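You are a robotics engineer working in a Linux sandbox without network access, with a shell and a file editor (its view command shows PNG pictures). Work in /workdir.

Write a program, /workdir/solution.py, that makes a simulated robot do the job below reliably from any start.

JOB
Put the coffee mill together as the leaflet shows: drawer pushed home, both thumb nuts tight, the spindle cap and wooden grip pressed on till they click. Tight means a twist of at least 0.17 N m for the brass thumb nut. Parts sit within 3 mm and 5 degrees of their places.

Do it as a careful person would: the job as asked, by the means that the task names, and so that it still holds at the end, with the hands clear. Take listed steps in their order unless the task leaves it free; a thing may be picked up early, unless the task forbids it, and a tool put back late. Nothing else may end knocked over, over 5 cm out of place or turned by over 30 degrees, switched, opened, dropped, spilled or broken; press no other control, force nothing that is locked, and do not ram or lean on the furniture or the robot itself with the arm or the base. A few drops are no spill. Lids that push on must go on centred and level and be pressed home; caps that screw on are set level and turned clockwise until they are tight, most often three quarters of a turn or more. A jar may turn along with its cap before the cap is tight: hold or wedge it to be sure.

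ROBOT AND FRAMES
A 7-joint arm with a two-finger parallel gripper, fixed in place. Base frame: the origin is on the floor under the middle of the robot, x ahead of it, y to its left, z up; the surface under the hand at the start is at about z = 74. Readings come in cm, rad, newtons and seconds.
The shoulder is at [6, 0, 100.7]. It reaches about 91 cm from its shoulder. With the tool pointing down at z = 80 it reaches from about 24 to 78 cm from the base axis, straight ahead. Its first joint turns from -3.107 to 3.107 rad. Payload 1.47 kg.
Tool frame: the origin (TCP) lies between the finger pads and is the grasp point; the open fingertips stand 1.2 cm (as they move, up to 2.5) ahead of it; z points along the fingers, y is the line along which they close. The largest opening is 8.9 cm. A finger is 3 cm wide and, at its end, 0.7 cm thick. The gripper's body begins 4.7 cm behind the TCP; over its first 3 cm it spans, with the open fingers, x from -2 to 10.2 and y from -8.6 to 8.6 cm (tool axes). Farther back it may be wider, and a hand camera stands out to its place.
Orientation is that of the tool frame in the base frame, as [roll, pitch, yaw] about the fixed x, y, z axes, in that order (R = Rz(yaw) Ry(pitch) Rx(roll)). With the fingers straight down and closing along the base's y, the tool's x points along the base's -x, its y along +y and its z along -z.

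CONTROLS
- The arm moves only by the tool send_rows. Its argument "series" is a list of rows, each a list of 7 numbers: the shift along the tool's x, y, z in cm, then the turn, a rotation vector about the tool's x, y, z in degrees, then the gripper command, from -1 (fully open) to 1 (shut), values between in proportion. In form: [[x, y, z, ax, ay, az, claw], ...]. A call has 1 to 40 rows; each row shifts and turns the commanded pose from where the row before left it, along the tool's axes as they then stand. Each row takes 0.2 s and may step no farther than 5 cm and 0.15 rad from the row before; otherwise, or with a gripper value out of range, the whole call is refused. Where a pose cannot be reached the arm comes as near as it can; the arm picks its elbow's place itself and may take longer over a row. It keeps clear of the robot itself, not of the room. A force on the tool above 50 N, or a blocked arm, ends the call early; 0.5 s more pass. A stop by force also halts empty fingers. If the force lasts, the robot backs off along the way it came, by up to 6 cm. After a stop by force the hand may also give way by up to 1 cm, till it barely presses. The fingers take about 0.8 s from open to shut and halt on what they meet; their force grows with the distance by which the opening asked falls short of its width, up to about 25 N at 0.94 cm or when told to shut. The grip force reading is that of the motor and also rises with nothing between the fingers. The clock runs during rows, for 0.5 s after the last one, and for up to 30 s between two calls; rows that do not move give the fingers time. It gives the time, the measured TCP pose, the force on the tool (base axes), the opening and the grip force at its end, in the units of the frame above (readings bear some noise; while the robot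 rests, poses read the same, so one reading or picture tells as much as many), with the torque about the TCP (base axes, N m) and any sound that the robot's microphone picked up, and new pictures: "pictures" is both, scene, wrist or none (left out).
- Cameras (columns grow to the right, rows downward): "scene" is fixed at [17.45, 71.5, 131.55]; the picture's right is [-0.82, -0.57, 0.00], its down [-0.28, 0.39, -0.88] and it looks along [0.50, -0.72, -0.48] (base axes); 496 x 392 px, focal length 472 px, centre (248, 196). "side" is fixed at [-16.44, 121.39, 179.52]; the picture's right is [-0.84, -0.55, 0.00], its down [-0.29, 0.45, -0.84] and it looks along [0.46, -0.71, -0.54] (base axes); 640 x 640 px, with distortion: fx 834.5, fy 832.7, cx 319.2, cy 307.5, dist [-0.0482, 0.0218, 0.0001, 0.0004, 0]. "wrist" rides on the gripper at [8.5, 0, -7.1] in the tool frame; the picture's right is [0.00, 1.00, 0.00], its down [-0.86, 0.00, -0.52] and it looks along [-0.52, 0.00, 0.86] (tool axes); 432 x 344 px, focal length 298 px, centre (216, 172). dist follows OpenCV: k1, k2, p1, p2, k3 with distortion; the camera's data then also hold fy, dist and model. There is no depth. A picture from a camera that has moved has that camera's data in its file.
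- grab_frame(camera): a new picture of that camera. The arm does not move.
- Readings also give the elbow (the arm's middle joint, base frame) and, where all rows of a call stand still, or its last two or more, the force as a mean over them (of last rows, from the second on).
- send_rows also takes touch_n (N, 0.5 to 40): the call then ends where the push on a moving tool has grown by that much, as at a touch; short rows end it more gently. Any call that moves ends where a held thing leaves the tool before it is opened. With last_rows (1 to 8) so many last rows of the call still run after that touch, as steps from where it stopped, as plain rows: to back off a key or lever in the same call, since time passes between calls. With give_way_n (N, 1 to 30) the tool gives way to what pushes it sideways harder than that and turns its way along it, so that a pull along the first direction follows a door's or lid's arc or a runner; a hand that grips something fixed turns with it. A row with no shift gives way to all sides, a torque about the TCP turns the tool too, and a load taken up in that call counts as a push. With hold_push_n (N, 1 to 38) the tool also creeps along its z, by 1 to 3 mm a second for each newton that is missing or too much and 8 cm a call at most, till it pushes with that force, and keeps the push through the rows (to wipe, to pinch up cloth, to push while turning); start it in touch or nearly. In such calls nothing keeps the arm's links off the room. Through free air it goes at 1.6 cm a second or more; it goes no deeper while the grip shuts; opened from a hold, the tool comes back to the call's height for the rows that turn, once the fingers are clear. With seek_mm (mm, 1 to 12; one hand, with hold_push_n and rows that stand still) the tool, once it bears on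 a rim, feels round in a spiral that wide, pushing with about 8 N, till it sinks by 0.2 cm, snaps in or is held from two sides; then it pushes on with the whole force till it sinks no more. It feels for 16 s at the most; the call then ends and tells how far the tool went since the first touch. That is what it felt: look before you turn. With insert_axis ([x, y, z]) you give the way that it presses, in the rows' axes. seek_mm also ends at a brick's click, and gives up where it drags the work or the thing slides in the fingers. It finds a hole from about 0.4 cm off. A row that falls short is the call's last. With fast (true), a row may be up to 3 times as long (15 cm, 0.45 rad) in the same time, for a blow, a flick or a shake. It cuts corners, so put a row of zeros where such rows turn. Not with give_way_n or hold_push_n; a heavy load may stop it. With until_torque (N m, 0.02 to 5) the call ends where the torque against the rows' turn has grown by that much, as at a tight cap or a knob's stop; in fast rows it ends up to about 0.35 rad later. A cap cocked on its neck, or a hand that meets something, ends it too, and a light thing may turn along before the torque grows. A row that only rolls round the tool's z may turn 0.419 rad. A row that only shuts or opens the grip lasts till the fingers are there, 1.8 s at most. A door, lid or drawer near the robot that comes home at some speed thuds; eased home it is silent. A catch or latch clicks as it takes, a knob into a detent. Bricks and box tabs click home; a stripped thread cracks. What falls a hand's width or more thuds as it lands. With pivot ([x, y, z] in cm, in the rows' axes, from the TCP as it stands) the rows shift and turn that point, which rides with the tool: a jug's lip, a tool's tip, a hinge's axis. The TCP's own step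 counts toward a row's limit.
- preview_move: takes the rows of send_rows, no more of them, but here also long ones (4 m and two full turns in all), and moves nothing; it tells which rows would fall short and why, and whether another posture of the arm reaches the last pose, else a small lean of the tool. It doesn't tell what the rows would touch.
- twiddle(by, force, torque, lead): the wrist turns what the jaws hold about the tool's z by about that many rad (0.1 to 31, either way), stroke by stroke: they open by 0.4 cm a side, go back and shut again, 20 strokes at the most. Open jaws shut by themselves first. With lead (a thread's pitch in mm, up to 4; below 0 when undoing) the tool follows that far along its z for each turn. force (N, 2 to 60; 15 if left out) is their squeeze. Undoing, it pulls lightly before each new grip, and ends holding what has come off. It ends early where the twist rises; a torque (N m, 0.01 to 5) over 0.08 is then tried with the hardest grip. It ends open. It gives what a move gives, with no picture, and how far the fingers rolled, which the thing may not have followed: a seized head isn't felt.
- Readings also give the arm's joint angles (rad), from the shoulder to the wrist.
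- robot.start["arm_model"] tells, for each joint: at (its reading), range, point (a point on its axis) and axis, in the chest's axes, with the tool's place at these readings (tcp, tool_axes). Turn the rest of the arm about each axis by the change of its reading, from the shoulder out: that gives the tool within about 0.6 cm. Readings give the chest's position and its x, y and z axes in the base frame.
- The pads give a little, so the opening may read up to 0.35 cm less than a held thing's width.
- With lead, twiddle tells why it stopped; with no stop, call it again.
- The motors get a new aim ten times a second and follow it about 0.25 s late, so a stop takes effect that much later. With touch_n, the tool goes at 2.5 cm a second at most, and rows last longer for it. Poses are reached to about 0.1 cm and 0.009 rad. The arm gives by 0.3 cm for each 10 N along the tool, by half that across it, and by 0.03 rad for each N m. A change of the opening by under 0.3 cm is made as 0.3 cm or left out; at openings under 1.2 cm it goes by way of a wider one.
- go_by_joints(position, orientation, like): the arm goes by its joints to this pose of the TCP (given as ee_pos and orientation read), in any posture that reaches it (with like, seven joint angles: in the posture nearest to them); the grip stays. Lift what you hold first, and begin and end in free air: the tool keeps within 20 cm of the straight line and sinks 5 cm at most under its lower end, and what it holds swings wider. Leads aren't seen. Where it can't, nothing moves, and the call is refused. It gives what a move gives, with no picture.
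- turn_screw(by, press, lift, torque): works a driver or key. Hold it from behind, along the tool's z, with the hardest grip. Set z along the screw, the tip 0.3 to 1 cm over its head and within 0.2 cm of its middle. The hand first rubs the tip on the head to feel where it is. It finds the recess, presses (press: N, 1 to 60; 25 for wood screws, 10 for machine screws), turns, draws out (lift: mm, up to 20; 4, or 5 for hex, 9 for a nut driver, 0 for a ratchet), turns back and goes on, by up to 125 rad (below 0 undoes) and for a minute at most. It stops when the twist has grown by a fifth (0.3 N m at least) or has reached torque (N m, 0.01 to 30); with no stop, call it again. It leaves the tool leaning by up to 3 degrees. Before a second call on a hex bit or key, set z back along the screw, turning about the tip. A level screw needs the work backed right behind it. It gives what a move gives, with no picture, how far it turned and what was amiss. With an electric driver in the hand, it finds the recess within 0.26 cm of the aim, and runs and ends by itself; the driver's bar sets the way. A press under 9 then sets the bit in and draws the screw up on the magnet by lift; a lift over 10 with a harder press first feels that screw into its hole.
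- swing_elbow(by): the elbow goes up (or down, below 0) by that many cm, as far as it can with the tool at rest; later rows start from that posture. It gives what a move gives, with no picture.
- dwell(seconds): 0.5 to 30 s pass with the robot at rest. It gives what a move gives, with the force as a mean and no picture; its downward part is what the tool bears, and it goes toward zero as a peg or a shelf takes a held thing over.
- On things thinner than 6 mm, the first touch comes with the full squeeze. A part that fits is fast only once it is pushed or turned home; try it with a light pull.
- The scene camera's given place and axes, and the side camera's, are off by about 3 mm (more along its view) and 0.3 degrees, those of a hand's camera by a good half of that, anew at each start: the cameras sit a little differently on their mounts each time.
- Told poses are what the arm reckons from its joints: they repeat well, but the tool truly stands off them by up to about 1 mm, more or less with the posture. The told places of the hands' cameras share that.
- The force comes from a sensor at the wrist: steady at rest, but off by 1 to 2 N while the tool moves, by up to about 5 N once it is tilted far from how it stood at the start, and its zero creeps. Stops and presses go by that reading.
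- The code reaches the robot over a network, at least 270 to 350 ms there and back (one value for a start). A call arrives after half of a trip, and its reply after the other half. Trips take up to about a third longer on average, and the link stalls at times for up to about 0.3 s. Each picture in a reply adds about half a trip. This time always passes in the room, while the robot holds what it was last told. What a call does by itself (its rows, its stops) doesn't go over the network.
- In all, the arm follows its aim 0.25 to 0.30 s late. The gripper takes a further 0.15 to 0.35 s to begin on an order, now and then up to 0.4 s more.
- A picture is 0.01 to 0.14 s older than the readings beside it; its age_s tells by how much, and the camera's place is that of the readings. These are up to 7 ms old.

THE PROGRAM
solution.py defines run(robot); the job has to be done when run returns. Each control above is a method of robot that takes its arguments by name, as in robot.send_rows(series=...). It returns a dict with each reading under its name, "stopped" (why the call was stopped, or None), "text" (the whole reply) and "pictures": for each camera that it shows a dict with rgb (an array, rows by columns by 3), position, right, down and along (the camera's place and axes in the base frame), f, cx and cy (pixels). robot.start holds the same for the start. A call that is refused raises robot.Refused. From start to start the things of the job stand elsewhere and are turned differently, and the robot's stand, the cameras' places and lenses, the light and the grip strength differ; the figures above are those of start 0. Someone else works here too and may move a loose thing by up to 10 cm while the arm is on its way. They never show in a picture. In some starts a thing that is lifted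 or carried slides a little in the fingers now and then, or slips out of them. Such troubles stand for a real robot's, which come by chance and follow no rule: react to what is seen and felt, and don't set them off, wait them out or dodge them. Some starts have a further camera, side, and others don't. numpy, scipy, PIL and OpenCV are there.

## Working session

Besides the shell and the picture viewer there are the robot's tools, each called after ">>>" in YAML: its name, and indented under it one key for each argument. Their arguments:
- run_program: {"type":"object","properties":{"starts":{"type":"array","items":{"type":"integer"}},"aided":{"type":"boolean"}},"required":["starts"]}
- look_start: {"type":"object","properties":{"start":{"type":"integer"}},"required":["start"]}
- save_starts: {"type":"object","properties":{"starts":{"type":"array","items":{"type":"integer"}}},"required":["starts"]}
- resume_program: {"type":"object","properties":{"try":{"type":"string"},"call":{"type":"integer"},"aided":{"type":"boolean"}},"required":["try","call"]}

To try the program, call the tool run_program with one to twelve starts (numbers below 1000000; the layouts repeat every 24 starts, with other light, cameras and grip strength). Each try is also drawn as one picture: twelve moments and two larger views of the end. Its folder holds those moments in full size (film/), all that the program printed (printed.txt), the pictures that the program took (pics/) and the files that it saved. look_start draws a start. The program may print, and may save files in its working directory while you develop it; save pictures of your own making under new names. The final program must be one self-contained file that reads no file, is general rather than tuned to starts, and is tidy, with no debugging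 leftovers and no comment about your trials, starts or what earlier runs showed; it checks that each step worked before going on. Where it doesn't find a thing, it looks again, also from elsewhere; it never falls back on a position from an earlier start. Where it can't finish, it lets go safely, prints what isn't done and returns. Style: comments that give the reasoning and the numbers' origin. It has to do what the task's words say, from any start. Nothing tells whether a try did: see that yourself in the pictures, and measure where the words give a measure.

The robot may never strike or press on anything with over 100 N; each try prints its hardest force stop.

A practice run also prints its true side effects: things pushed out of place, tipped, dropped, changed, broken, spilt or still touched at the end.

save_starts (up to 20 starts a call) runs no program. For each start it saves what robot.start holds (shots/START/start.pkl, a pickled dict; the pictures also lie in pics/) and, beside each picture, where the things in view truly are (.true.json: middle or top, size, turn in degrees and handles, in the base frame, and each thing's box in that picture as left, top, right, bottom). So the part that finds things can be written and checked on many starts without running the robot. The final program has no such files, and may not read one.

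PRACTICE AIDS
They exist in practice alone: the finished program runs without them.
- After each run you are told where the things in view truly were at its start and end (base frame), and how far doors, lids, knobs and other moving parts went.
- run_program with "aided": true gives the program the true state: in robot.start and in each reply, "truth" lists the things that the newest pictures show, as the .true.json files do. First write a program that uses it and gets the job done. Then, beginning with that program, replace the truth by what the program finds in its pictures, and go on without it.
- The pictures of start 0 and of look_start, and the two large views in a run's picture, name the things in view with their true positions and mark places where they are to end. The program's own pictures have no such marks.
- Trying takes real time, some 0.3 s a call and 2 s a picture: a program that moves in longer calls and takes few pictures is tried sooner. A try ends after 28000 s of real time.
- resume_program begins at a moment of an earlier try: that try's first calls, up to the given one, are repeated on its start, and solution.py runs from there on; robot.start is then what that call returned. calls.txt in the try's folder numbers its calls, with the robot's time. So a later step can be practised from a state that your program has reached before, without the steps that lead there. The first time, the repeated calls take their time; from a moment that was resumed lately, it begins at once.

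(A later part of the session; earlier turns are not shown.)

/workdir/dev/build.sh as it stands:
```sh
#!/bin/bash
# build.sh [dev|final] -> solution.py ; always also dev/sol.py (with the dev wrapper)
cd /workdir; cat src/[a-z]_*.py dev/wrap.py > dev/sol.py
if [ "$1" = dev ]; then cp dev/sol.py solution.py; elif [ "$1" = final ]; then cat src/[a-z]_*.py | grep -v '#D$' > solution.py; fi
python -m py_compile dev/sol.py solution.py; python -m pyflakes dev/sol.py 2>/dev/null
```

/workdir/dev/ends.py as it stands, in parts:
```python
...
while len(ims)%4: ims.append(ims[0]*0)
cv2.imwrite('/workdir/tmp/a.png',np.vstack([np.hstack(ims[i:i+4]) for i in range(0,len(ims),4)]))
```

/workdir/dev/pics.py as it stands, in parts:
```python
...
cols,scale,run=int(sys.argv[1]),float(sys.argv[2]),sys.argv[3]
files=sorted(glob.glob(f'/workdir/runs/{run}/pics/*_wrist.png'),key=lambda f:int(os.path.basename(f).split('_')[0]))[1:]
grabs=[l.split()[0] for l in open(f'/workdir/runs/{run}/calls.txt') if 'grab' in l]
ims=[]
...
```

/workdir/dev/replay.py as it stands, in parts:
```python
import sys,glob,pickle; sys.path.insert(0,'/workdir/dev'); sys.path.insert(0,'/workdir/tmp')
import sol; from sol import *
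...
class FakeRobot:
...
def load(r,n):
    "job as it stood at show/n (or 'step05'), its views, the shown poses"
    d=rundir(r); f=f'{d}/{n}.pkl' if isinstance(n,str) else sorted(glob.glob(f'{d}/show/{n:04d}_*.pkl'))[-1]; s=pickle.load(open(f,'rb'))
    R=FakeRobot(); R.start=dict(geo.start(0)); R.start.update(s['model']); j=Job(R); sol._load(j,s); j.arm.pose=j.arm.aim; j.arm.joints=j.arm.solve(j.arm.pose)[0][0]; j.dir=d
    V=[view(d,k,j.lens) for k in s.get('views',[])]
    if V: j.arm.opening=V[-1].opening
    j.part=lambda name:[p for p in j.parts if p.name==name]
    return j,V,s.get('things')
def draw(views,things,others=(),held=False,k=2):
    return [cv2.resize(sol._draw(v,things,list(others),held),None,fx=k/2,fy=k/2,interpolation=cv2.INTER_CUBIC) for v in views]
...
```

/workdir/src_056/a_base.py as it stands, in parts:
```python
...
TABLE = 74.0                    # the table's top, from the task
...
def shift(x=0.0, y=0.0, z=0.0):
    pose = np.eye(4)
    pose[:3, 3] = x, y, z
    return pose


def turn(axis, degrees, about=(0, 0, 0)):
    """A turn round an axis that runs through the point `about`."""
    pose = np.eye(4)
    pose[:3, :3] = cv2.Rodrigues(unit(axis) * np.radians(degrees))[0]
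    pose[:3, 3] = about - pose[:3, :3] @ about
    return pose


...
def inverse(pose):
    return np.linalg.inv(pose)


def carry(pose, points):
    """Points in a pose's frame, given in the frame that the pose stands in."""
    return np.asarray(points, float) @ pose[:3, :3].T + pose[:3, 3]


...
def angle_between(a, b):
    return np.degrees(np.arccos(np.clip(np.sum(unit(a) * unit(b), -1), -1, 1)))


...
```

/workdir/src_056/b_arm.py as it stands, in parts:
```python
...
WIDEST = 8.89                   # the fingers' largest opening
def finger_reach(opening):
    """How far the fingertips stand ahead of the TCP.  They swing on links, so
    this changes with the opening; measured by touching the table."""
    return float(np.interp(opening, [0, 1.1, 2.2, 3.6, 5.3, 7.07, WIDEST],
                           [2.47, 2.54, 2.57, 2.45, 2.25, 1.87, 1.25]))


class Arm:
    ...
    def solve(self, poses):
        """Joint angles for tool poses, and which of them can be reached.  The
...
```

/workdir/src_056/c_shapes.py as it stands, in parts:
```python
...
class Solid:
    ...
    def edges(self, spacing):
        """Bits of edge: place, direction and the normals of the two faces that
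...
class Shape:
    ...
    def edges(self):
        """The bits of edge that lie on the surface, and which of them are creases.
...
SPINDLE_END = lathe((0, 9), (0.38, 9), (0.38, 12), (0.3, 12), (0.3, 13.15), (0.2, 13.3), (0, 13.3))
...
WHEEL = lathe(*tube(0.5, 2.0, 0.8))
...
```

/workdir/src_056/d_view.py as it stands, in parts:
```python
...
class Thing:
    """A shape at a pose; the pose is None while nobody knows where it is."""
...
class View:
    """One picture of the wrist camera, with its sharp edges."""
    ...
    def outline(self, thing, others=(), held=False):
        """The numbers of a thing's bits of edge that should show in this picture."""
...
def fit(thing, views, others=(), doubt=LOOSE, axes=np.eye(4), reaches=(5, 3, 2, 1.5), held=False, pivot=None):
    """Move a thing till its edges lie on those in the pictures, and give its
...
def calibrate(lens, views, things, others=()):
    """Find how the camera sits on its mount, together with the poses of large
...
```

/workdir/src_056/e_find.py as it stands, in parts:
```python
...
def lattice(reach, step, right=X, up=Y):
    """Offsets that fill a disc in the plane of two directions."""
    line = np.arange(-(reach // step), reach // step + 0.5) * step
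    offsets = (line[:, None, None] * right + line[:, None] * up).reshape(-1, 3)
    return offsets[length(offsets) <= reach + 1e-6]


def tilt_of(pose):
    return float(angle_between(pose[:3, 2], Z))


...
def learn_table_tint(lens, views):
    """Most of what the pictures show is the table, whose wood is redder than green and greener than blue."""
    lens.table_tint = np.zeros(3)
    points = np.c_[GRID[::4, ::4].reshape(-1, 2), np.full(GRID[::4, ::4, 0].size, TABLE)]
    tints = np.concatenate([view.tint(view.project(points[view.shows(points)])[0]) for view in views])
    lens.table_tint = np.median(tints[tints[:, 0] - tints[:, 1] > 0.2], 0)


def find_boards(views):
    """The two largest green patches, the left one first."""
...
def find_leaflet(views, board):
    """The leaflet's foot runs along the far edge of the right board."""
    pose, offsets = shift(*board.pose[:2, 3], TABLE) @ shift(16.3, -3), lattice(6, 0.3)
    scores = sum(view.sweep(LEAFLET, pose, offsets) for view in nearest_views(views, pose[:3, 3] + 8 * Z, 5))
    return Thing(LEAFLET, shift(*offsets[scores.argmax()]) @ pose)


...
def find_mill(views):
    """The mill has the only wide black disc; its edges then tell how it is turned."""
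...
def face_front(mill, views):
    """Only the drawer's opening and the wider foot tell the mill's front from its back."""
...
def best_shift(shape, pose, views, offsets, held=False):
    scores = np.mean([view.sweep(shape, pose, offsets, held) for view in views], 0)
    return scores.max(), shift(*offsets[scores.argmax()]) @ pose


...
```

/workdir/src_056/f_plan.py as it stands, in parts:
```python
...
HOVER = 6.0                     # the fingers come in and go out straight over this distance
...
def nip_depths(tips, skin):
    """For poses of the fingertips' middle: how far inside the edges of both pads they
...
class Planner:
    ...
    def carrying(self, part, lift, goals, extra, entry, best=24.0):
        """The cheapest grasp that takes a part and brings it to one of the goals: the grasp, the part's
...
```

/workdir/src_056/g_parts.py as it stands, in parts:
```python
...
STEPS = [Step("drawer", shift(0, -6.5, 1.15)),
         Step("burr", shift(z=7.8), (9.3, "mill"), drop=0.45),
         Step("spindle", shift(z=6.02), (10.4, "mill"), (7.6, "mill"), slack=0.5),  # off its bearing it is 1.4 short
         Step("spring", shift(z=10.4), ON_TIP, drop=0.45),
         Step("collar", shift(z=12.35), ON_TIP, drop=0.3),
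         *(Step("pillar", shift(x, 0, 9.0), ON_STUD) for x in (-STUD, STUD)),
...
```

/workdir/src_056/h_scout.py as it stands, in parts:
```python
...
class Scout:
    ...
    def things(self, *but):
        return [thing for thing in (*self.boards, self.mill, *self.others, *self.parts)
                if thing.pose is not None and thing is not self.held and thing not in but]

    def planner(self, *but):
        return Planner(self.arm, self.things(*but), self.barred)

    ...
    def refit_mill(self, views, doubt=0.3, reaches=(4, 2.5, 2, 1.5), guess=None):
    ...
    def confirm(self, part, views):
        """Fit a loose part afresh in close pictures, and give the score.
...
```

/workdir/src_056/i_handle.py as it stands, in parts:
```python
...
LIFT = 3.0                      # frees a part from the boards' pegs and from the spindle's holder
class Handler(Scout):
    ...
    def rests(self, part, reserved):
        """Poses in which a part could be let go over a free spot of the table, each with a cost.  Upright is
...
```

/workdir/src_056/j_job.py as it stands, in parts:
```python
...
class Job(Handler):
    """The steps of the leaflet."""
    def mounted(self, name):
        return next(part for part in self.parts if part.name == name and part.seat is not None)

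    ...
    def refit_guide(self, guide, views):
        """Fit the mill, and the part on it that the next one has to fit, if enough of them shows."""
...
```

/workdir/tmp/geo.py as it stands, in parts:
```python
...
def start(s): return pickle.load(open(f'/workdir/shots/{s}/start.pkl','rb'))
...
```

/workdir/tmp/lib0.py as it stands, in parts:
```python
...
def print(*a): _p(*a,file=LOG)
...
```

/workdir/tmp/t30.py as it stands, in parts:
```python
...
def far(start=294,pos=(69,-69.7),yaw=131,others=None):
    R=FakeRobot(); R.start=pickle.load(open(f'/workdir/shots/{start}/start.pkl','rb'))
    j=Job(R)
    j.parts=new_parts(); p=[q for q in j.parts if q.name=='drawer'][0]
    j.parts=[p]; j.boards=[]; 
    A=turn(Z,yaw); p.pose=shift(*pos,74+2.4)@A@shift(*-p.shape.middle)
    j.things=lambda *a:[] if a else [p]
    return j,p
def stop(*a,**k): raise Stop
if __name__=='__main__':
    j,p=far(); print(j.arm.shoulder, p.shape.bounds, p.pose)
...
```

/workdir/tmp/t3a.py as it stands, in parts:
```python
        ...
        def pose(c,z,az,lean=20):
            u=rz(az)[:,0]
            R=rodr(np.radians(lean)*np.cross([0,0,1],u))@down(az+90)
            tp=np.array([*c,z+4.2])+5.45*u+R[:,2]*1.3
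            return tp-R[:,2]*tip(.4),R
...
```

```bash
cd /workdir; grep -n "class Lens" -A32 src/d_view.py | cut -d- -f2- | head -60; grep -n "class View" -A22 src/d_view.py | cut -d- -f2-; ls runs/056_start328/pics | head -8; cat runs/056_start328/pics/001_wrist.json; awk '/grab/{printf "%s@%d ",$1,$2}' runs/056_start328/calls.txt | cut -c1-1800; grep -v '#D$' src/f_plan.py | sed -n 15,160p
```

```text
26:class Lens:
    """Where the wrist camera is told to sit on the hand, by how much it is off,
    and how it renders the table's colour."""

    def __init__(self, picture, tool):
        self.mount = inverse(tool) @ told_camera(picture)
        self.error = np.eye(4)
        self.table_tint = np.zeros(3)


class View:
    """One picture of the wrist camera, with its sharp edges."""

    BINS = 8                    # edge directions that the coarse search tells apart
    TWIST = 2.5                 # an edge that is 23 degrees askew counts as 2 px away

    def __init__(self, picture, lens, opening):
        self.rgb, self.lens, self.opening = picture["rgb"], lens, opening
        self.told = told_camera(picture)
        self.focal = picture["f"]
        self.centre = np.array([picture["cx"], picture["cy"]]) - 0.5
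        self.size = np.array(self.rgb.shape[1::-1])
        self.tool = self.told @ inverse(lens.mount)

    @property
    def camera(self):
        return self.told @ self.lens.error

    def project(self, points):
        """Pixels of points, and their depths."""
        camera = self.camera
        local = (points - camera[:3, 3]) @ camera[:3, :3]
        depth = np.maximum(local[..., 2], 1e-3)
36:class View:
    """One picture of the wrist camera, with its sharp edges."""

    BINS = 8                    # edge directions that the coarse search tells apart
    TWIST = 2.5                 # an edge that is 23 degrees askew counts as 2 px away

    def __init__(self, picture, lens, opening):
        self.rgb, self.lens, self.opening = picture["rgb"], lens, opening
        self.told = told_camera(picture)
        self.focal = picture["f"]
        self.centre = np.array([picture["cx"], picture["cy"]]) - 0.5
        self.size = np.array(self.rgb.shape[1::-1])
        self.tool = self.told @ inverse(lens.mount)

    @property
    def camera(self):
        return self.told @ self.lens.error

    def project(self, points):
        """Pixels of points, and their depths."""
        camera = self.camera
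        local = (points - camera[:3, 3]) @ camera[:3, :3]
        depth = np.maximum(local[..., 2], 1e-3)
000_scene.json
000_scene.png
000_side.json
000_side.png
000_wrist.json
000_wrist.png
005_wrist.json
005_wrist.png
4@6 6@8 8@10 10@12 12@15 14@17 16@19 18@21 20@24 22@27 24@29 27@33 30@38 32@40 34@42 36@44 38@47 40@49 42@51 44@54 46@57 49@82 51@85 53@92 55@95 57@100 60@105 64@114 66@117 68@119 70@122 72@124 79@134 81@138 83@141 85@144 88@155 93@164 99@174 110@197 112@203 123@229 125@233 129@240 131@244 134@251 139@261 147@275 156@291 163@302 166@306 168@309 172@316 177@326 180@331 185@341 196@360 198@364 202@369 204@373 207@377 212@386 215@390 225@412 227@415 231@420 233@424 236@429 241@438 244@442 255@464 259@469 263@474 265@478 268@487 273@497 280@508 293@534 297@540 300@543 302@547 305@552 310@561 313@568 325@592 328@597 331@601 333@605 336@616 341@625 346@633 351@647 363@668 365@672 367@675 369@679 371@683 373@685 376@694 381@703 385@710 390@720 401@739 403@742 406@746 408@750 411@756 416@765 418@768 423@779 434@798 436@801 438@804 440@807 443@812 448@821 451@825 460@841 462@844 465@849 524@987 526@991 528@993 530@996 533@1002 538@1011 542@1017 551@1032 553@1036 556@1040 605@1149 607@1153 609@1156 611@1160 614@1167 619@1176 622@1182 638@1211 640@1214 643@1218 645@1221 648@1232 653@1241 657@1249 672@1277 674@1280 676@1284 679@1289 682@1295 687@1305 690@1309 695@1319 749@1433 814@1574 827@1600 837@1618 839@1621 841@1624 843@1626 846@1631 851@1641 854@1647 859@1656 918@1783 973@1908 983@1930 995@1949 997@1952 1000@1958 1002@1961 1005@1966 1010@1975 1015@1982 1020@1991 1080@2120 1137@2246 1152@2277 1154@2280 1156@2282 1158@2285 1161@2290 1163@2292 1165@2295 1167@2298 1169@2301 1171@2303 1175@2328 1177@2331 1180@2336 1185@2346 1188@2350 1195@2363 1256@2491 1316@2619 1327@2641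 1335@2656 1337@2659 1339@2662 1341@2665 1343@2668 1346@2675 1348@2679 1350@2683 1353@2687 1358@2697 1363@2704 1368@2714 1424@2834 1464@2923 1466@2927 1468@2932 1470@2935 1473@2942 1475@2944 1477@2947 1479@2950 1
        balls += [(x, side * (half + r), tip - back, r)
                  for back, r in ((0.35, 0.35), (1, 0.38), (1.7, 0.42), (2.5, 0.48), (3.3, 0.55))
                  for x in np.linspace(r - 1.5, 1.5 - r, 4)]
        balls += [(x, side * (half + out), tip - back, r)
                  for back, out, r in ((4.6, 1.15, 1.15), (6.1, 2.1, 1.4), (7.7, 3.0, 1.6)) for x in (-0.6, 0.6)]
    balls += [(x, y, -5.6, 1.0) for x in (-1.4, 0, 1.4) for y in np.linspace(-4.2, 4.2, 7)]
    balls += [(0, y, -8.3, 2.9) for y in (-2.4, 0, 2.4)] + [(0, 0, z, 4.2) for z in (-13, -18, -23)]
    balls += [(-4.7, y, -10.2, 2.0) for y in (-1.2, 1.2)] + [(9, 0, -7, 2.1), (6.8, 0, -8.8, 1.6), (4.5, 0, -10.5, 1.6)]
    return np.array(balls)


def posed(poses, balls):
    """Balls carried by each of many poses."""
    centres = balls[:, :3] @ np.swapaxes(poses[..., :3, :3], -1, -2) + poses[..., None, :3, 3]
    return np.concatenate([centres, np.broadcast_to(balls[:, 3:], (*centres.shape[:-1], 1))], -1)


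def dots(points):
    return np.c_[points, np.zeros(len(points))]


def forearm_balls(pivots):
    """Balls round the forearm and the wrist, for rows of the joints' pivots."""
    shares = np.linspace(0.2, 1, 5)[:, None]
    centres = pivots[:, None, 3] * (1 - shares) + pivots[:, None, 5] * shares
    return np.concatenate([centres, np.full((*centres.shape[:-1], 1), 6.5)], -1)


def clearance(balls, things, room=True, limit=3.0):
    """The smallest gap, up to a limit, between each row of balls and the things, the table and the wall."""
    flat = balls.reshape(-1, 4)
    centres, radii = flat[:, :3], flat[:, 3]
    gaps = np.full(len(flat), limit)
    if room:
        gaps = np.minimum(gaps, np.minimum(centres[:, 2] - TABLE, WALL - centres[:, 0]) - radii)
    low, high = np.transpose([((line - radii).min() - limit, (line + radii).max() + limit) for line in centres.T])
    for thing in things:
        middle, half = thing.middle, np.abs(thing.pose[:3, :3]) @ (thing.shape.bounds[1] - thing.shape.middle)
        if (middle - half > high).any() or (middle + half < low).any():
            continue
        near = np.nonzero(centres[:, 2] - radii < middle[2] + half[2] + limit)[0]
        near = near[np.maximum(*(np.abs(centres[near, :2] - middle[:2]) - half[:2]).T) < radii[near] + limit]
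        for solid in thing.shape.solids if len(near) else ():
            own = carry(solid.back @ inverse(thing.pose), centres[near])
            outside = reduce(np.maximum, np.maximum(solid.bounds[0] - own, own - solid.bounds[1]).T)
            close = outside < radii[near] + gaps[near]
            if close.any():
                gaps[near[close]] = np.minimum(gaps[near[close]], solid.distance(own[close]) - radii[near[close]])
    return gaps.reshape(balls.shape[:-1]).min(-1)


def raised(poses, vector):
    return shift(*vector) @ poses


def backed(poses, distance):
    return poses @ shift(z=-distance)


# ---------------------------------------------------------------- grasps

class Pinch:
    """A line on a part that can lie between the pads, which then close along `across` to `width`."""

    def __init__(self, width, foot, top, across=Y, cost=0.0):
        self.width, self.across, self.cost = width, unit(across), cost
        self.foot, self.top = (end * Z if np.isscalar(end) else np.array(end, float) for end in (foot, top))


class Grasp:
    """The tool's pose in a part's frame, and the fingers' opening on it and beside it."""

    def __init__(self, tool, width, opening, cost=0.0):
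        self.tool, self.width, self.opening, self.cost = tool, width, opening, cost


HOVER = 6.0                     # the fingers come in and go out straight over this distance


def ways_in(tools):
    return np.stack([backed(tools, way) for way in (0, 0.8, 2, 3.6, HOVER)], -3)


@lru_cache(maxsize=None)
def grasps_on(shape, pinches):
    """The ways to lay the pads on a shape's pinches: from all round, more or less deep,
    in the pads' middle or off it.  The more of the line they cover, the surer they hold."""
    grasps, alone = [], [Thing(shape, np.eye(4))]
    for pinch in pinches:
        span, along = length(pinch.top - pinch.foot), unit(pinch.top - pinch.foot)
        line, reach = np.linspace(pinch.foot, pinch.top, 21), finger_reach(pinch.width)
        frame = shift(*line[10])
        frame[:3, :3] = np.transpose([np.cross(along, pinch.across), pinch.across, -along])
        depths = np.r_[span / 2 - 0.1, np.arange(min(0.35, span / 2) - span / 2, span / 2 + 1.3, 0.2 + span / 10)]
        ways = np.array(list(itertools.product(depths, (0, -0.85, 0.85))) + [(0.3, -1.18), (0.3, 1.18)])
        tools = np.array([frame @ turn(Y, pitch) for pitch in range(-180, 180, 15)])[:, None] @ np.array(
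            [shift(aside, 0, depth - reach) for depth, aside in ways])
        x, _, z, _ = np.moveaxis(posed(inverse(tools), dots(line)), -1, 0)
        inside = np.minimum(1.45 - np.abs(x), np.minimum(reach - z, z - reach + 3.8))
        covered, deepest = span * np.mean(inside > 0.02, -1), inside.max(-1)
        costs = (pinch.cost + 3 * (1 - np.minimum(covered / min(span, 2.6), 1))
                 + 2 * np.maximum(0, 1 - deepest) + np.interp(np.abs(ways[:, 1]), (0, 0.85, 1.18), (0, 0.4, 4)))
        # Seen end-on, a part hides the pin that it has to find, and its own lean doesn't show.
        slant = angle_between(tools[..., :3, :3] @ (-8.5, 0, 7.1 + reach), Z)
        costs += 4 * np.maximum(0, 1 - np.minimum(slant, 180 - slant) / 35)
        holds = (covered > min(0.45, 0.6 * span)) & (deepest > 0.28)
        for room, cramped in ((1.5, 0), (0.8, 1.5)):
            gaps = clearance(posed(ways_in(tools[holds]), hand_balls(pinch.width + room)), alone, False, 0.3).min(1)
            grasps += [Grasp(tool, pinch.width, pinch.width + room, cost + cramped)
                       for tool, cost, gap in zip(tools[holds], costs[holds], gaps) if gap > 0.22]
    return grasps


def nip_depths(tips, skin):
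    """For poses of the fingertips' middle: how far inside the edges of both pads they
    would touch a part.  One that is touched at an edge gets squeezed out."""
    x, y, z, _ = np.moveaxis(posed(inverse(tips), dots(skin)), -1, 0)
    inside = np.minimum(1.5 - np.abs(x), -z)
    sides = [np.where(inside > 0, side * y, -9) for side in (1, -1)]
    return np.min([np.where(side > side.max(1, keepdims=True) - 0.08, inside, 0).max(1) for side in sides], 0)


def sweeps(part, ways, count=20000):
    """Random poses of the shut hand just behind a part, from which it could sweep that along one
    of some level ways.  Gives the poses, and columns of their ways' numbers and of the risks of slipping past."""
    random, skin = np.random.default_rng(part.rakes), carry(part.pose, part.shape.edges[0][::3, 0]) - part.middle
    rears = np.where(np.abs(skin @ np.cross(Z, ways).T) < 1.5, skin @ ways.T, 0).min(0)
    numbers = random.integers(len(ways), size=count)
    frames = np.stack([ways, np.cross(Z, ways), Z + 0 * ways], -1)[numbers]     # x runs along the way
    facings = np.array([hand_down(yaw)[:3, :3] for yaw in range(0, 360, 90)])[random.integers(4, size=count)]
    attitudes = Rotation.from_rotvec(random.normal(0, (0.55, 0.55, 0.1), (count, 3))).as_matrix() @ facings
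    block = np.array(list(itertools.product((-1.5, 0, 1.5), (-0.7, 0.7), finger_reach(0) - np.arange(0, 3, 0.3))))
    x, y, z = np.moveaxis(attitudes @ block.T, 1, 0)
    up = random.uniform(0.1, 0.65, count) * np.ptp(skin[:, 2]) + skin[:, 2].min() - z.min(1)
    level = z + up[:, None] < skin[:, 2].max() + 0.1        # these points of the fingers can touch the part
    front = np.where(level, x, -9).max(1)
    face = level & (x > front[:, None] - 0.4)
    left, right = np.where(face, y, 9).min(1), np.where(face, y, -9).max(1)
    spot = random.uniform(left, right)
    places = np.c_[rears[numbers] - front - random.uniform(0.4, 0.3 + 0.2 * part.shape.size, count), -spot, up]
    tools = np.tile(np.eye(4), (count, 1, 1))
    tools[:, :3] = frames @ np.dstack([attitudes, places])
    risks = 10 * np.maximum(0, 0.8 - np.minimum(spot - left, right - spot)) + 5 * np.maximum(0, up + z.min(1) + 0.4)
    return raised(tools, part.middle), numbers[:, None], risks[:, None]

cat: runs/056_start328/pics/001_wrist.json: No such file or directory
```

```bash
cd /workdir; export OMP_NUM_THREADS=1 OPENBLAS_NUM_THREADS=1; bash dev/build.sh; cat > tmp/re.py.txt <<'E'
E
rm tmp/re.py.txt; cat > tmp/t62.py <<'E'
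import sys,json,os,time; sys.path.insert(0,'/workdir/dev')
from replay import *
def rebuild(start):
    run=f'056_start{start}'
    files=sorted(glob.glob(f'/workdir/runs/{run}/pics/*_wrist.png'),key=lambda f:int(os.path.basename(f).split('_')[0]))[1:]
    grabs=[int(l.split()[0]) for l in open(f'/workdir/runs/{run}/calls.txt') if 'grab' in l]
    R=FakeRobot(); R.start=pickle.load(open(f'/workdir/shots/{start}/start.pkl','rb')); j=Job(R)
    def pic(n,opening=WIDEST):
        f=files[grabs.index(n)]; d=json.load(open(f.replace('.png','.json'))); d['rgb']=cv2.imread(f)[...,::-1].copy()
        v=View(d,j.lens,opening); v.number=n; v.truth=[]; return v
    cache=f'/workdir/tmp/stock{start}.pkl'
    if os.path.exists(cache):
        c=pickle.load(open(cache,'rb')); j.lens.error,j.lens.table_tint=c['lens']
        j.mill.pose=c['mill']; j.boards=[Thing(s,p) for s,p in c['boards']]; j.others=[Thing(s,p) for s,p in c['others']]
    else:
        views=[pic(n) for n in grabs[:21]]; close=[pic(n) for n in grabs[21:26]]
        learn_table_tint(j.lens,views); j.boards,j.mill=find_boards(views),find_mill(views)
        calibrate(j.lens,views,[*j.boards,j.mill],[j.mill]); j.others=[find_leaflet(views,j.boards[1])]
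        face_front(j.mill,close); calibrate(j.lens,views+close,[*j.boards,j.mill],j.things(*j.boards))
        pickle.dump(dict(lens=(j.lens.error,j.lens.table_tint),mill=j.mill.pose,boards=[(b.shape,b.pose) for b in j.boards],others=[(b.shape,b.pose) for b in j.others]),open(cache,'wb'))
    return j,pic,grabs
def seat_all(j,upto):
    for s in STEPS[:upto]:
        p=next(p for p in j.parts if p.name==s.name and p.seat is None); p.seat=s.seat; p.pose=j.mill.pose@s.seat
if __name__=='__main__':
    t=time.time(); j,pic,grabs=rebuild(328); print('stock',time.time()-t)
    j.mill.pose=shift(55.9,4.1,TABLE)@turn(Z,-90); seat_all(j,14); sp=j.mounted('spindle')
    j.refit_mill([pic(837),pic(839)],1.0,(8,5,3,2))
    for ns in ((672,674),(676,679),(837,839),(995,997),(1152,1154),(1335,1337)):
        sp.pose=j.mill.pose@sp.seat; print(ns); j.refit_guide('spindle',[pic(n) for n in ns])
    w=next(p for p in j.parts if p.name=='wheel'); ims=[]
    for n in (695,749,814,859,918,1020,1195,1368):
        v=pic(n,4.0); j.arm.pose=j.arm.aim=v.tool; j.arm.opening=4.0
        # find the wheel between the pads
        best=max((best_shift(WHEEL,shift(*carry(v.tool,[0,0,1.8]))@shift(z=-.4),[v],lattice(1.5,.1,v.tool[:3,0],v.tool[:3,2]),True),),key=first)
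        w.pose=best[1]; j.held=w; fit(w,[v],j.things(),(.2,.1,.2,3,3,.001),held=True)
        sp.pose=j.mill.pose@sp.seat; others=[t for t in j.things()+[w] if t is not sp]
        print(n,'wheel',round(best[0],2),carry(inverse(j.mill.pose),w.middle),round(tilt_of(w.pose)),'shown',len(v.outline(Thing(SPINDLE_END,sp.pose),others))); j.refit_guide('spindle',[v])
        ims+= [draw([v],[w,sp],j.things()+[w],True)[0][180:560,240:620]]
    cv2.imwrite('/workdir/tmp/a.png',np.vstack([np.hstack(ims[:4]),np.hstack(ims[4:])]))
E
python tmp/t62.py 2>&1 | cut -c1-170 | grep -v " mill 0\."
```

```text
stock 2.4790902137756348
(672, 674)
   0.0 #0 guide spindle [0.42 0.51] [-0.12 -0.09 19.  ] [ 0.65 -0.63 -0.  ]
(676, 679)
(837, 839)
   0.0 #0 guide spindle [0.53 0.53] [-0.01  0.02 19.  ] [0.03 0.27 0.  ]
(995, 997)
   0.0 #0 guide spindle [0.57 0.57] [-0.06 -0.03 19.  ] [-0.11 -0.35  0.  ]
(1152, 1154)
   0.0 #0 guide spindle [0.5 0.5] [ 0.    0.02 19.  ] [-0.04  0.12  0.  ]
(1335, 1337)
   0.0 #0 guide spindle [0.46 0.46] [ 0.02  0.01 19.  ] [ 0.08 -0.36  0.  ]
695 wheel 0.91 [-0.1   0.82 22.13] 1 shown 39
749 wheel 0.85 [ 0.03  0.99 21.95] 4 shown 25
814 wheel 0.8 [-0.33  0.91 21.99] 12 shown 19
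859 wheel 0.88 [ 0.01  0.89 22.04] 2 shown 35
918 wheel 0.78 [ 0.08  1.07 22.12] 13 shown 29
1020 wheel 0.89 [-0.06  1.02 22.01] 1 shown 32
1195 wheel 0.88 [-0.05  1.02 21.99] 4 shown 39
1368 wheel 0.91 [ 0.02  1.08 22.14] 2 shown 29
peak MB 152
```

View /workdir/tmp/a.png

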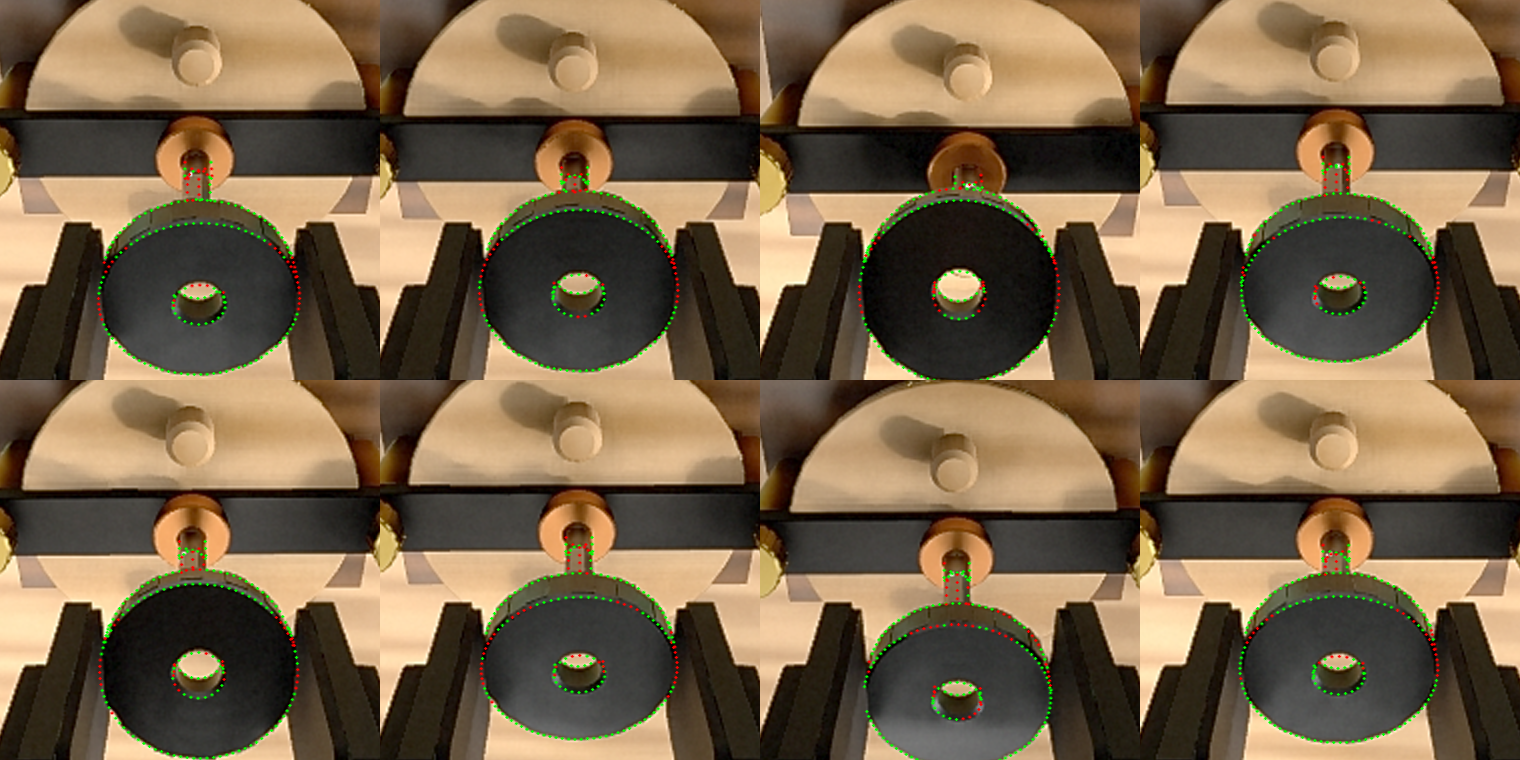

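```bash
cd /workdir; export OMP_NUM_THREADS=1 OPENBLAS_NUM_THREADS=1; grep -v '#D$' src/f_plan.py | sed -n 203,245p; grep -n "^GRIP" -A3 src/c_shapes.py; cat > tmp/t63.py <<'E'
import sys; sys.path.insert(0,'/workdir/tmp')
from t62 import *
j,pic,grabs=rebuild(323)
j.mill.pose=shift(56,-6.3,TABLE)@turn(Z,-88); seat_all(j,18)
g=j.parts[-1]; V=[pic(914),pic(918)]; j.arm.pose=j.arm.aim=V[1].tool; j.arm.joints=j.arm.solve(j.arm.pose)[0][0]
g.pose=shift(75.2,-53.5,74); print(j.confirm(g,V),g.middle,tilt_of(g.pose),g.pose[:3,2])
def tell(tool,width):
    tips=tool@shift(z=finger_reach(width)); 
    ends=carry(inverse(tips),carry(g.pose,np.array([[0,0,0],[0,0,4.0]])))
    surface=carry(g.pose,g.shape.edges[0][:,0])
    print('  tcp',tool[:3,3].round(2),'lean',round(angle_between(tool[:3,2],-Z)),'z',tool[:3,2].round(2),'y',tool[:3,1].round(2),'end centres in tips frame',ends.round(2).tolist(),'nip',nip_depths(tips[None],surface).round(2))
if __name__=='__main__':
    t=time.time(); pl=j.planner(g); plan=pl.carrying(g,LIFT*Z,*j.rests(g,[]),LIFT*Z,90); print('cost',pl.cost,time.time()-t)
    if plan: print(plan[0].width,plan[0].opening,plan[0].cost); tell(plan[1]@plan[0].tool,plan[0].width)
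    v=pic(929,5.3); print('actual'); tell(v.tool@shift(z=HOVER),4.0)
E
python tmp/t63.py 2>&1 | cut -c1-260
```

```text
            return np.inf, None
        coming = ways_in(tools[numbers])
        going = np.stack([raised(tools[numbers], share * way) for share in (0, 0.15, 0.4, 0.7, 1)], 1)
        costs = costs[numbers] + np.maximum(self.crowding(coming, grasp.opening), self.crowding(going, grasp.width))
        left = costs < most
        if left.any():
            costs[left] += self.stretching(np.stack([coming[left, 0], coming[left, -1], going[left, -1]], 1))
        return costs.min(), numbers[costs.argmin()]

    def carrying(self, part, lift, goals, extra, entry, best=24.0):
        """The cheapest grasp that takes a part and brings it to one of the goals: the grasp, the part's
        pose as the grasp takes it, and the goal.  None if all cost more than leaning by 60 degrees."""
        starts, grasps = part.alike(part.pose), grasps_on(part.shape, part.pinches)

        def leaning(poses, grasp):
            tools = poses @ grasp.tool
            corner = tools[:, 2, 3] + finger_reach(grasp.width) * tools[:, 2, 2] - 1.5 * np.abs(tools[:, 2, 0])
            return np.where(corner > TABLE + 0.05, self.awkwardness(tools), np.inf)

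        takes = np.array([leaning(starts, grasp) for grasp in grasps])
        grasps, takes = list(itertools.compress(grasps, able := takes.min(1) < best)), takes[able]
        puts = np.reshape([1.5 * leaning(goals, grasp) + extra for grasp in grasps], (-1, len(goals)))
        bounds = [grasp.cost for grasp in grasps] + takes.min(1) + puts.min(1)
        choice = None
        for number in np.argsort(bounds):
            grasp, most = grasps[number], best - 0.15 - 0.02 * best     # a small gain isn't worth the search
            if bounds[number] >= most:
                break
            most -= grasp.cost
            put, goal = self.cheapest(grasp, goals @ grasp.tool, puts[number], entry, most - takes[number].min())
            take, start = self.cheapest(grasp, starts @ grasp.tool, takes[number], lift, most - put)
            if grasp.cost + take + put < best:
                best, choice = grasp.cost + take + put, (grasp, starts[start], goals[goal])
        return choice

    def gaps_along(self, joints, balls):
        tools, pivots, _ = self.arm.forward(joints)
        return tools, np.minimum(clearance(posed(tools, balls), self.things),
                                 clearance(forearm_balls(pivots), self.things))

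    def route(self, goal, balls):
        """Joint angles to go through to a pose, straight in the joints from one to the next:
        directly, or over poses above the start and the end.  None if there is no such way."""
229:GRIP = lathe((0.36, 0), (0.95, 0), (0.95, 1.55), (1.38, 2.2), (1.42, 2.8), (1.38, 3.4), (1.0, 3.9), (0.6, 4.0),
230-             (0, 4.0), (0, 2.4), (0.36, 2.4))
231-
232-# The parts are laid out on two green boards; the left one has pegs, pedestals
   0.0 #0 confirm grip [0.2, 0.0, 0.61] [ 75.21 -53.4   75.28] 82
0.6073503699758243 [ 75.21 -53.4   75.28] 81.66475936661864 [-0.87 -0.46  0.14]
cost 90 10.347176551818848
actual
  tcp [ 73.95 -51.3   76.95] lean 39 z [ 0.32 -0.54 -0.78] y [-0.87 -0.5  -0.  ] end centres in tips frame [[0.72, -2.01, 0.71], [0.98, 1.94, 0.16]] nip [0.24]
peak MB 149
```

```bash
cd /workdir; nproc; for d in runs/056_* runs/055_start31[1-4] runs/054_* runs/052_* runs/051_*; do echo $d $(stat -c %y $d/pics/000_wrist.png | cut -c12-19) $(stat -c %y $d/film.png | cut -c12-19) $(wc -l < $d/calls.txt); done; grep -n "^CAP" -A2 src/c_shapes.py; cat dev/wrap.py | sed -n 1,140p
```

```text
2
runs/056_start323 00:00:00 00:00:00 1302
runs/056_start324 00:00:00 00:00:00 1033
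runs/056_start325 00:00:00 00:00:00 943
runs/056_start326 00:00:00 00:00:00 990
runs/056_start327 00:00:00 00:00:00 942
runs/056_start328 00:00:00 00:00:00 1747
runs/056_start329 00:00:00 00:00:00 1030
runs/056_start330 00:00:00 00:00:00 985
runs/056_start331 00:00:00 00:00:00 884
runs/056_start332 00:00:00 00:00:00 996
runs/056_start333 00:00:00 00:00:00 922
runs/056_start334 00:00:00 00:00:00 1023
runs/055_start311 00:00:00 00:00:00 1113
runs/055_start312 00:00:00 00:00:00 1001
runs/055_start313 00:00:00 00:00:00 1584
runs/055_start314 00:00:00 00:00:00 928
runs/054_start294 00:00:00 255
runs/052_start286 00:00:00 227
runs/051_*
228:CAP = lathe((0.33, 0), (0.9, 0), (0.9, 1.2), (0.68, 1.5), (0.36, 1.73), (0, 1.8), (0, 1.2), (0.33, 1.2))
229-GRIP = lathe((0.36, 0), (0.95, 0), (0.95, 1.55), (1.38, 2.2), (1.42, 2.8), (1.38, 3.4), (1.0, 3.9), (0.6, 4.0),
230-             (0, 4.0), (0, 2.4), (0.36, 2.4))


# ======== dev wrapper
import pickle, time, traceback, os, sys
np.set_printoptions(precision=2, suppress=True, linewidth=200, legacy="1.25")
_log = None; _state = dict(t=0, n=0, pic=0, truth=[], job=None)
_NAMES = {'mill': 'coffee mill', 'burr': 'ring burr', 'spindle': 'mill spindle', 'spring': 'coil spring', 'collar': 'spring collar', 'hopper': 'bean hopper', 'pillar': 'brass pillar', 'lid': 'hopper lid', 'bridge': 'iron bridge', 'bush': 'bearing bush', 'wheel': 'setting wheel', 'washer': 'fibre washer', 'crank': 'crank handle', 'drawer': 'mill drawer', 'nut': 'brass thumb nut', 'cap': 'spindle cap', 'grip': 'wooden grip'}
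def LOG(*a):
    if _log: print(f"{_state['t']:6.1f} #{_state['n']}", *a, file=_log)
def _draw(view, things, others, held):
    k = 2; im = cv2.resize((255 * (view.rgb[..., ::-1] / 255.) ** .7).astype(np.uint8), None, fx=k, fy=k, interpolation=cv2.INTER_CUBIC)
    for i, t in enumerate(things):
        if t.pose is None: continue
        n = view.outline(t, [x for x in others if x is not t], held and i == 0)
        pts, _, miss, _ = view.match(t, n, 2)
        for p, m in zip(view.project(pts)[0], miss): cv2.circle(im, tuple(np.int32(((p + .5) * k - .5) * 8)), 7, (0, 255, 0) if abs(m) < 1 else (0, 0, 255), -1, 16, 3)
    return im
def SHOW(name, views, things, others, held=False):
    if not _log: return
    os.makedirs('show', exist_ok=True)
    cv2.imwrite(f"show/{_state['n']:04d}_{name}.jpg", np.hstack([_draw(v, things, others, held) for v in views[:3]]), [cv2.IMWRITE_JPEG_QUALITY, 85])
    _save(f"show/{_state['n']:04d}_{name}.pkl", views=[v.number for v in views], things=[t.pose for t in things])
    for t in things:
        true = [x for x in _state['truth'] if x['name'] == _NAMES.get(getattr(t, 'name', name.split('_')[-1] if t.shape is not MILL else 'mill'))]
        if true and t.pose is not None and t.shape is not MILL:
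            x = min(true, key=lambda x: length(x['centre'] - t.middle))
            LOG('      true', x['name'], x['centre'], 'tilt', x['tilt'], 'yaw', x['yaw'], 'mine-true', t.middle - x['centre'], 'tilt', round(tilt_of(t.pose), 1))
def _save(path, **more):
    j = _state['job']
    pickle.dump(dict(n=_state['n'], error=j.lens.error, mount=j.lens.mount, tint=j.lens.table_tint, boards=[b.pose for b in j.boards], mill=j.mill.pose, others=[(None if o.shape is LEAFLET else o.shape.solids[0].loops[0], o.pose) for o in j.others],
        parts=[(p.pose, p.seat, p.last) for p in j.parts], held=j.held and j.parts.index(j.held), hold=j.hold, grasp=j.grasp and vars(j.grasp), claw=j.arm.claw, aim=j.arm.aim, model=_state['model'], **more), open(path, 'wb'))
def _load(j, d):
    j.lens.error, j.lens.mount, j.lens.table_tint = d['error'], d['mount'], d['tint']
    j.boards = [Thing(s, p) for s, p in zip((LEFT_BOARD, RIGHT_BOARD), d['boards'])]; j.mill.pose = d['mill']
    j.others = [Thing(LEAFLET if o is None else Shape(Solid(o, (0, 4))), p) for o, p in d['others']]
    for p, v in zip(j.parts, d['parts']): p.pose, p.seat, p.last = v
    j.held = None if d['held'] is None else j.parts[d['held']]; j.hold = d['hold']; j.grasp = d['grasp'] and Grasp(**d['grasp']); j.arm.claw, j.arm.aim = d['claw'], d['aim']
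def END(job):
    cap = job.mounted("cap"); g = Thing(CAP, job.mill.pose @ cap.seat); views = job.look_at(g, 4)
    job.refit_mill(views); w = fit(g, views, job.things(cap), (0.4, 0.4, 0.3, 2, 2, 0.001))
    LOG('END cap off', round(w, 2), carry(inverse(job.mill.pose @ cap.seat), g.middle) - CAP.middle)
    LOG('END truth', *[(x['name'][-6:], x['centre'], x['tilt'], x['yaw']) for x in _state['truth'] if x['name'] in ('crank handle', 'mill spindle', 'coffee mill', 'setting wheel', 'fibre washer', 'spindle cap')])
def CHECKPOINT(job, steps):
    LOG('=====', steps[0].name, 'cpu', round(time.process_time())); _save(f'step{len(STEPS) - len(steps):02d}.pkl', step=len(STEPS) - len(steps))
class _Robot:
    def __init__(s, robot): s.r, s.start, s.Refused = robot, dict(robot.start), robot.Refused
    def __getattr__(s, name):
        def call(**k):
            _state['n'] += 1
            try: o = getattr(s.r, name)(**k)
            except s.Refused as e: _state['n'] -= 1; LOG('REFUSED', name, e); raise
            _state['t'] = o.get('t', _state['t'])
            if name == 'grab_frame': _state['truth'] = o.get('truth', [])
            odd = [l for l in o['text'].split('\n') if not l.startswith(('stopped', 't:', 'ee_', 'orient', 'contact', 'moment', 'opening', 'gripper_f', 'joint', 'elbow', 'chest', 'mean force', 'stops so far'))]
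            if name != 'grab_frame' and (odd or o['stopped'] and 'as much as was asked' not in o['stopped']): LOG('   !', name, (o['stopped'] or '')[:90], odd, 'open', o['opening'])
            return o
        return call
_look = Scout.look
def _looking(self):
    v = _look(self); v.number = _state['n']; os.makedirs('views', exist_ok=True)
    pickle.dump(dict(png=cv2.imencode('.png', v.rgb)[1], told=v.told, f=v.focal, centre=v.centre, opening=v.opening, truth=_state['truth']), open(f'views/{v.number:04d}.pkl', 'wb')); return v
Scout.look = _looking
_init = Scout.__init__
def _initing(self, robot): _state['job'] = self; _init(self, robot)
Scout.__init__ = _initing
if os.path.exists('/workdir/dev/stress.txt'):
    _P = eval(open('/workdir/dev/stress.txt').read()); _travel = Scout.travel
    def _stressed(self, goal):
        part = self.held
        if part and not getattr(part, 'tested', False):
            part.tested = True; rng = np.random.default_rng(int(abs(self.mill.pose[0, 3] + self.arm.pose[1, 3]) * 1e4))
            if rng.random() < _P.get(part.name, _P['*']):
                route = self.planner().route(goal, np.r_[hand_balls(round(self.arm.opening, 1)), dots(carry(self.hold, part.shape.skin))])
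                if route:
                    pts = [self.arm.joints] + route; legs = np.r_[0, np.cumsum(np.abs(np.diff(pts, axis=0))[:, :4].max(1))]
                    u = rng.random() * legs[-1]; k = np.searchsorted(legs, u) - 1
                    for q in pts[1:k + 1] + [pts[k] + (pts[k + 1] - pts[k]) * (u - legs[k]) / (legs[k + 1] - legs[k])]: self.arm.jump(q)
                    self.feel(); LOG('STRESS drop', part.name, part.middle); print('STRESS drop', part.name, part.middle.round())
                    self.arm.grip(min(WIDEST, self.arm.opening + 2)); self.arm.call('dwell', seconds=0.5); self.arm.grip(0); self.feel()
        return _travel(self, goal)
    Scout.travel = _stressed
_run = run
def run(robot):
    global _log
    _log = open('log.txt', 'w', buffering=1); robot = _Robot(robot)
    try:
        if robot.start['t'] > 5:
            d = pickle.load(open(open('/workdir/dev/resume.txt').read().strip(), 'rb')); robot.start.update(d['model']); _state['n'] = d['n']; _state['model'] = d['model']
            robot.start['pictures'] = dict(wrist=dict(position=[0, 0, 0], right=X, down=Y, along=Z))
            job = Job(robot); _load(job, d); steps = STEPS[d['step']:d.get('until')]
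            try:
                while steps: CHECKPOINT(job, steps); job.do(steps[0]); steps.pop(0)
                if not d.get('until'): job.right_spindle(); job.aim_crank()
            except Trouble as t: print('Stopped', t)
            job.withdraw()
        else:
            _state['model'] = {k: robot.start[k] for k in ('arm_model', 'chest position', 'chest axes')}
            _run(robot)
    except Exception:
        LOG(traceback.format_exc()); print('CRASH', traceback.format_exc()[-600:])
    LOG('END cpu', round(time.process_time()))stat: cannot statx 'runs/054_start294/pics/000_wrist.png': No such file or directory
stat: cannot statx 'runs/052_start286/pics/000_wrist.png': No such file or directory
stat: cannot statx 'runs/051_*/pics/000_wrist.png': No such file or directory
stat: cannot statx 'runs/051_*/film.png': No such file or directory
bash: runs/051_*/calls.txt: No such file or directory
```

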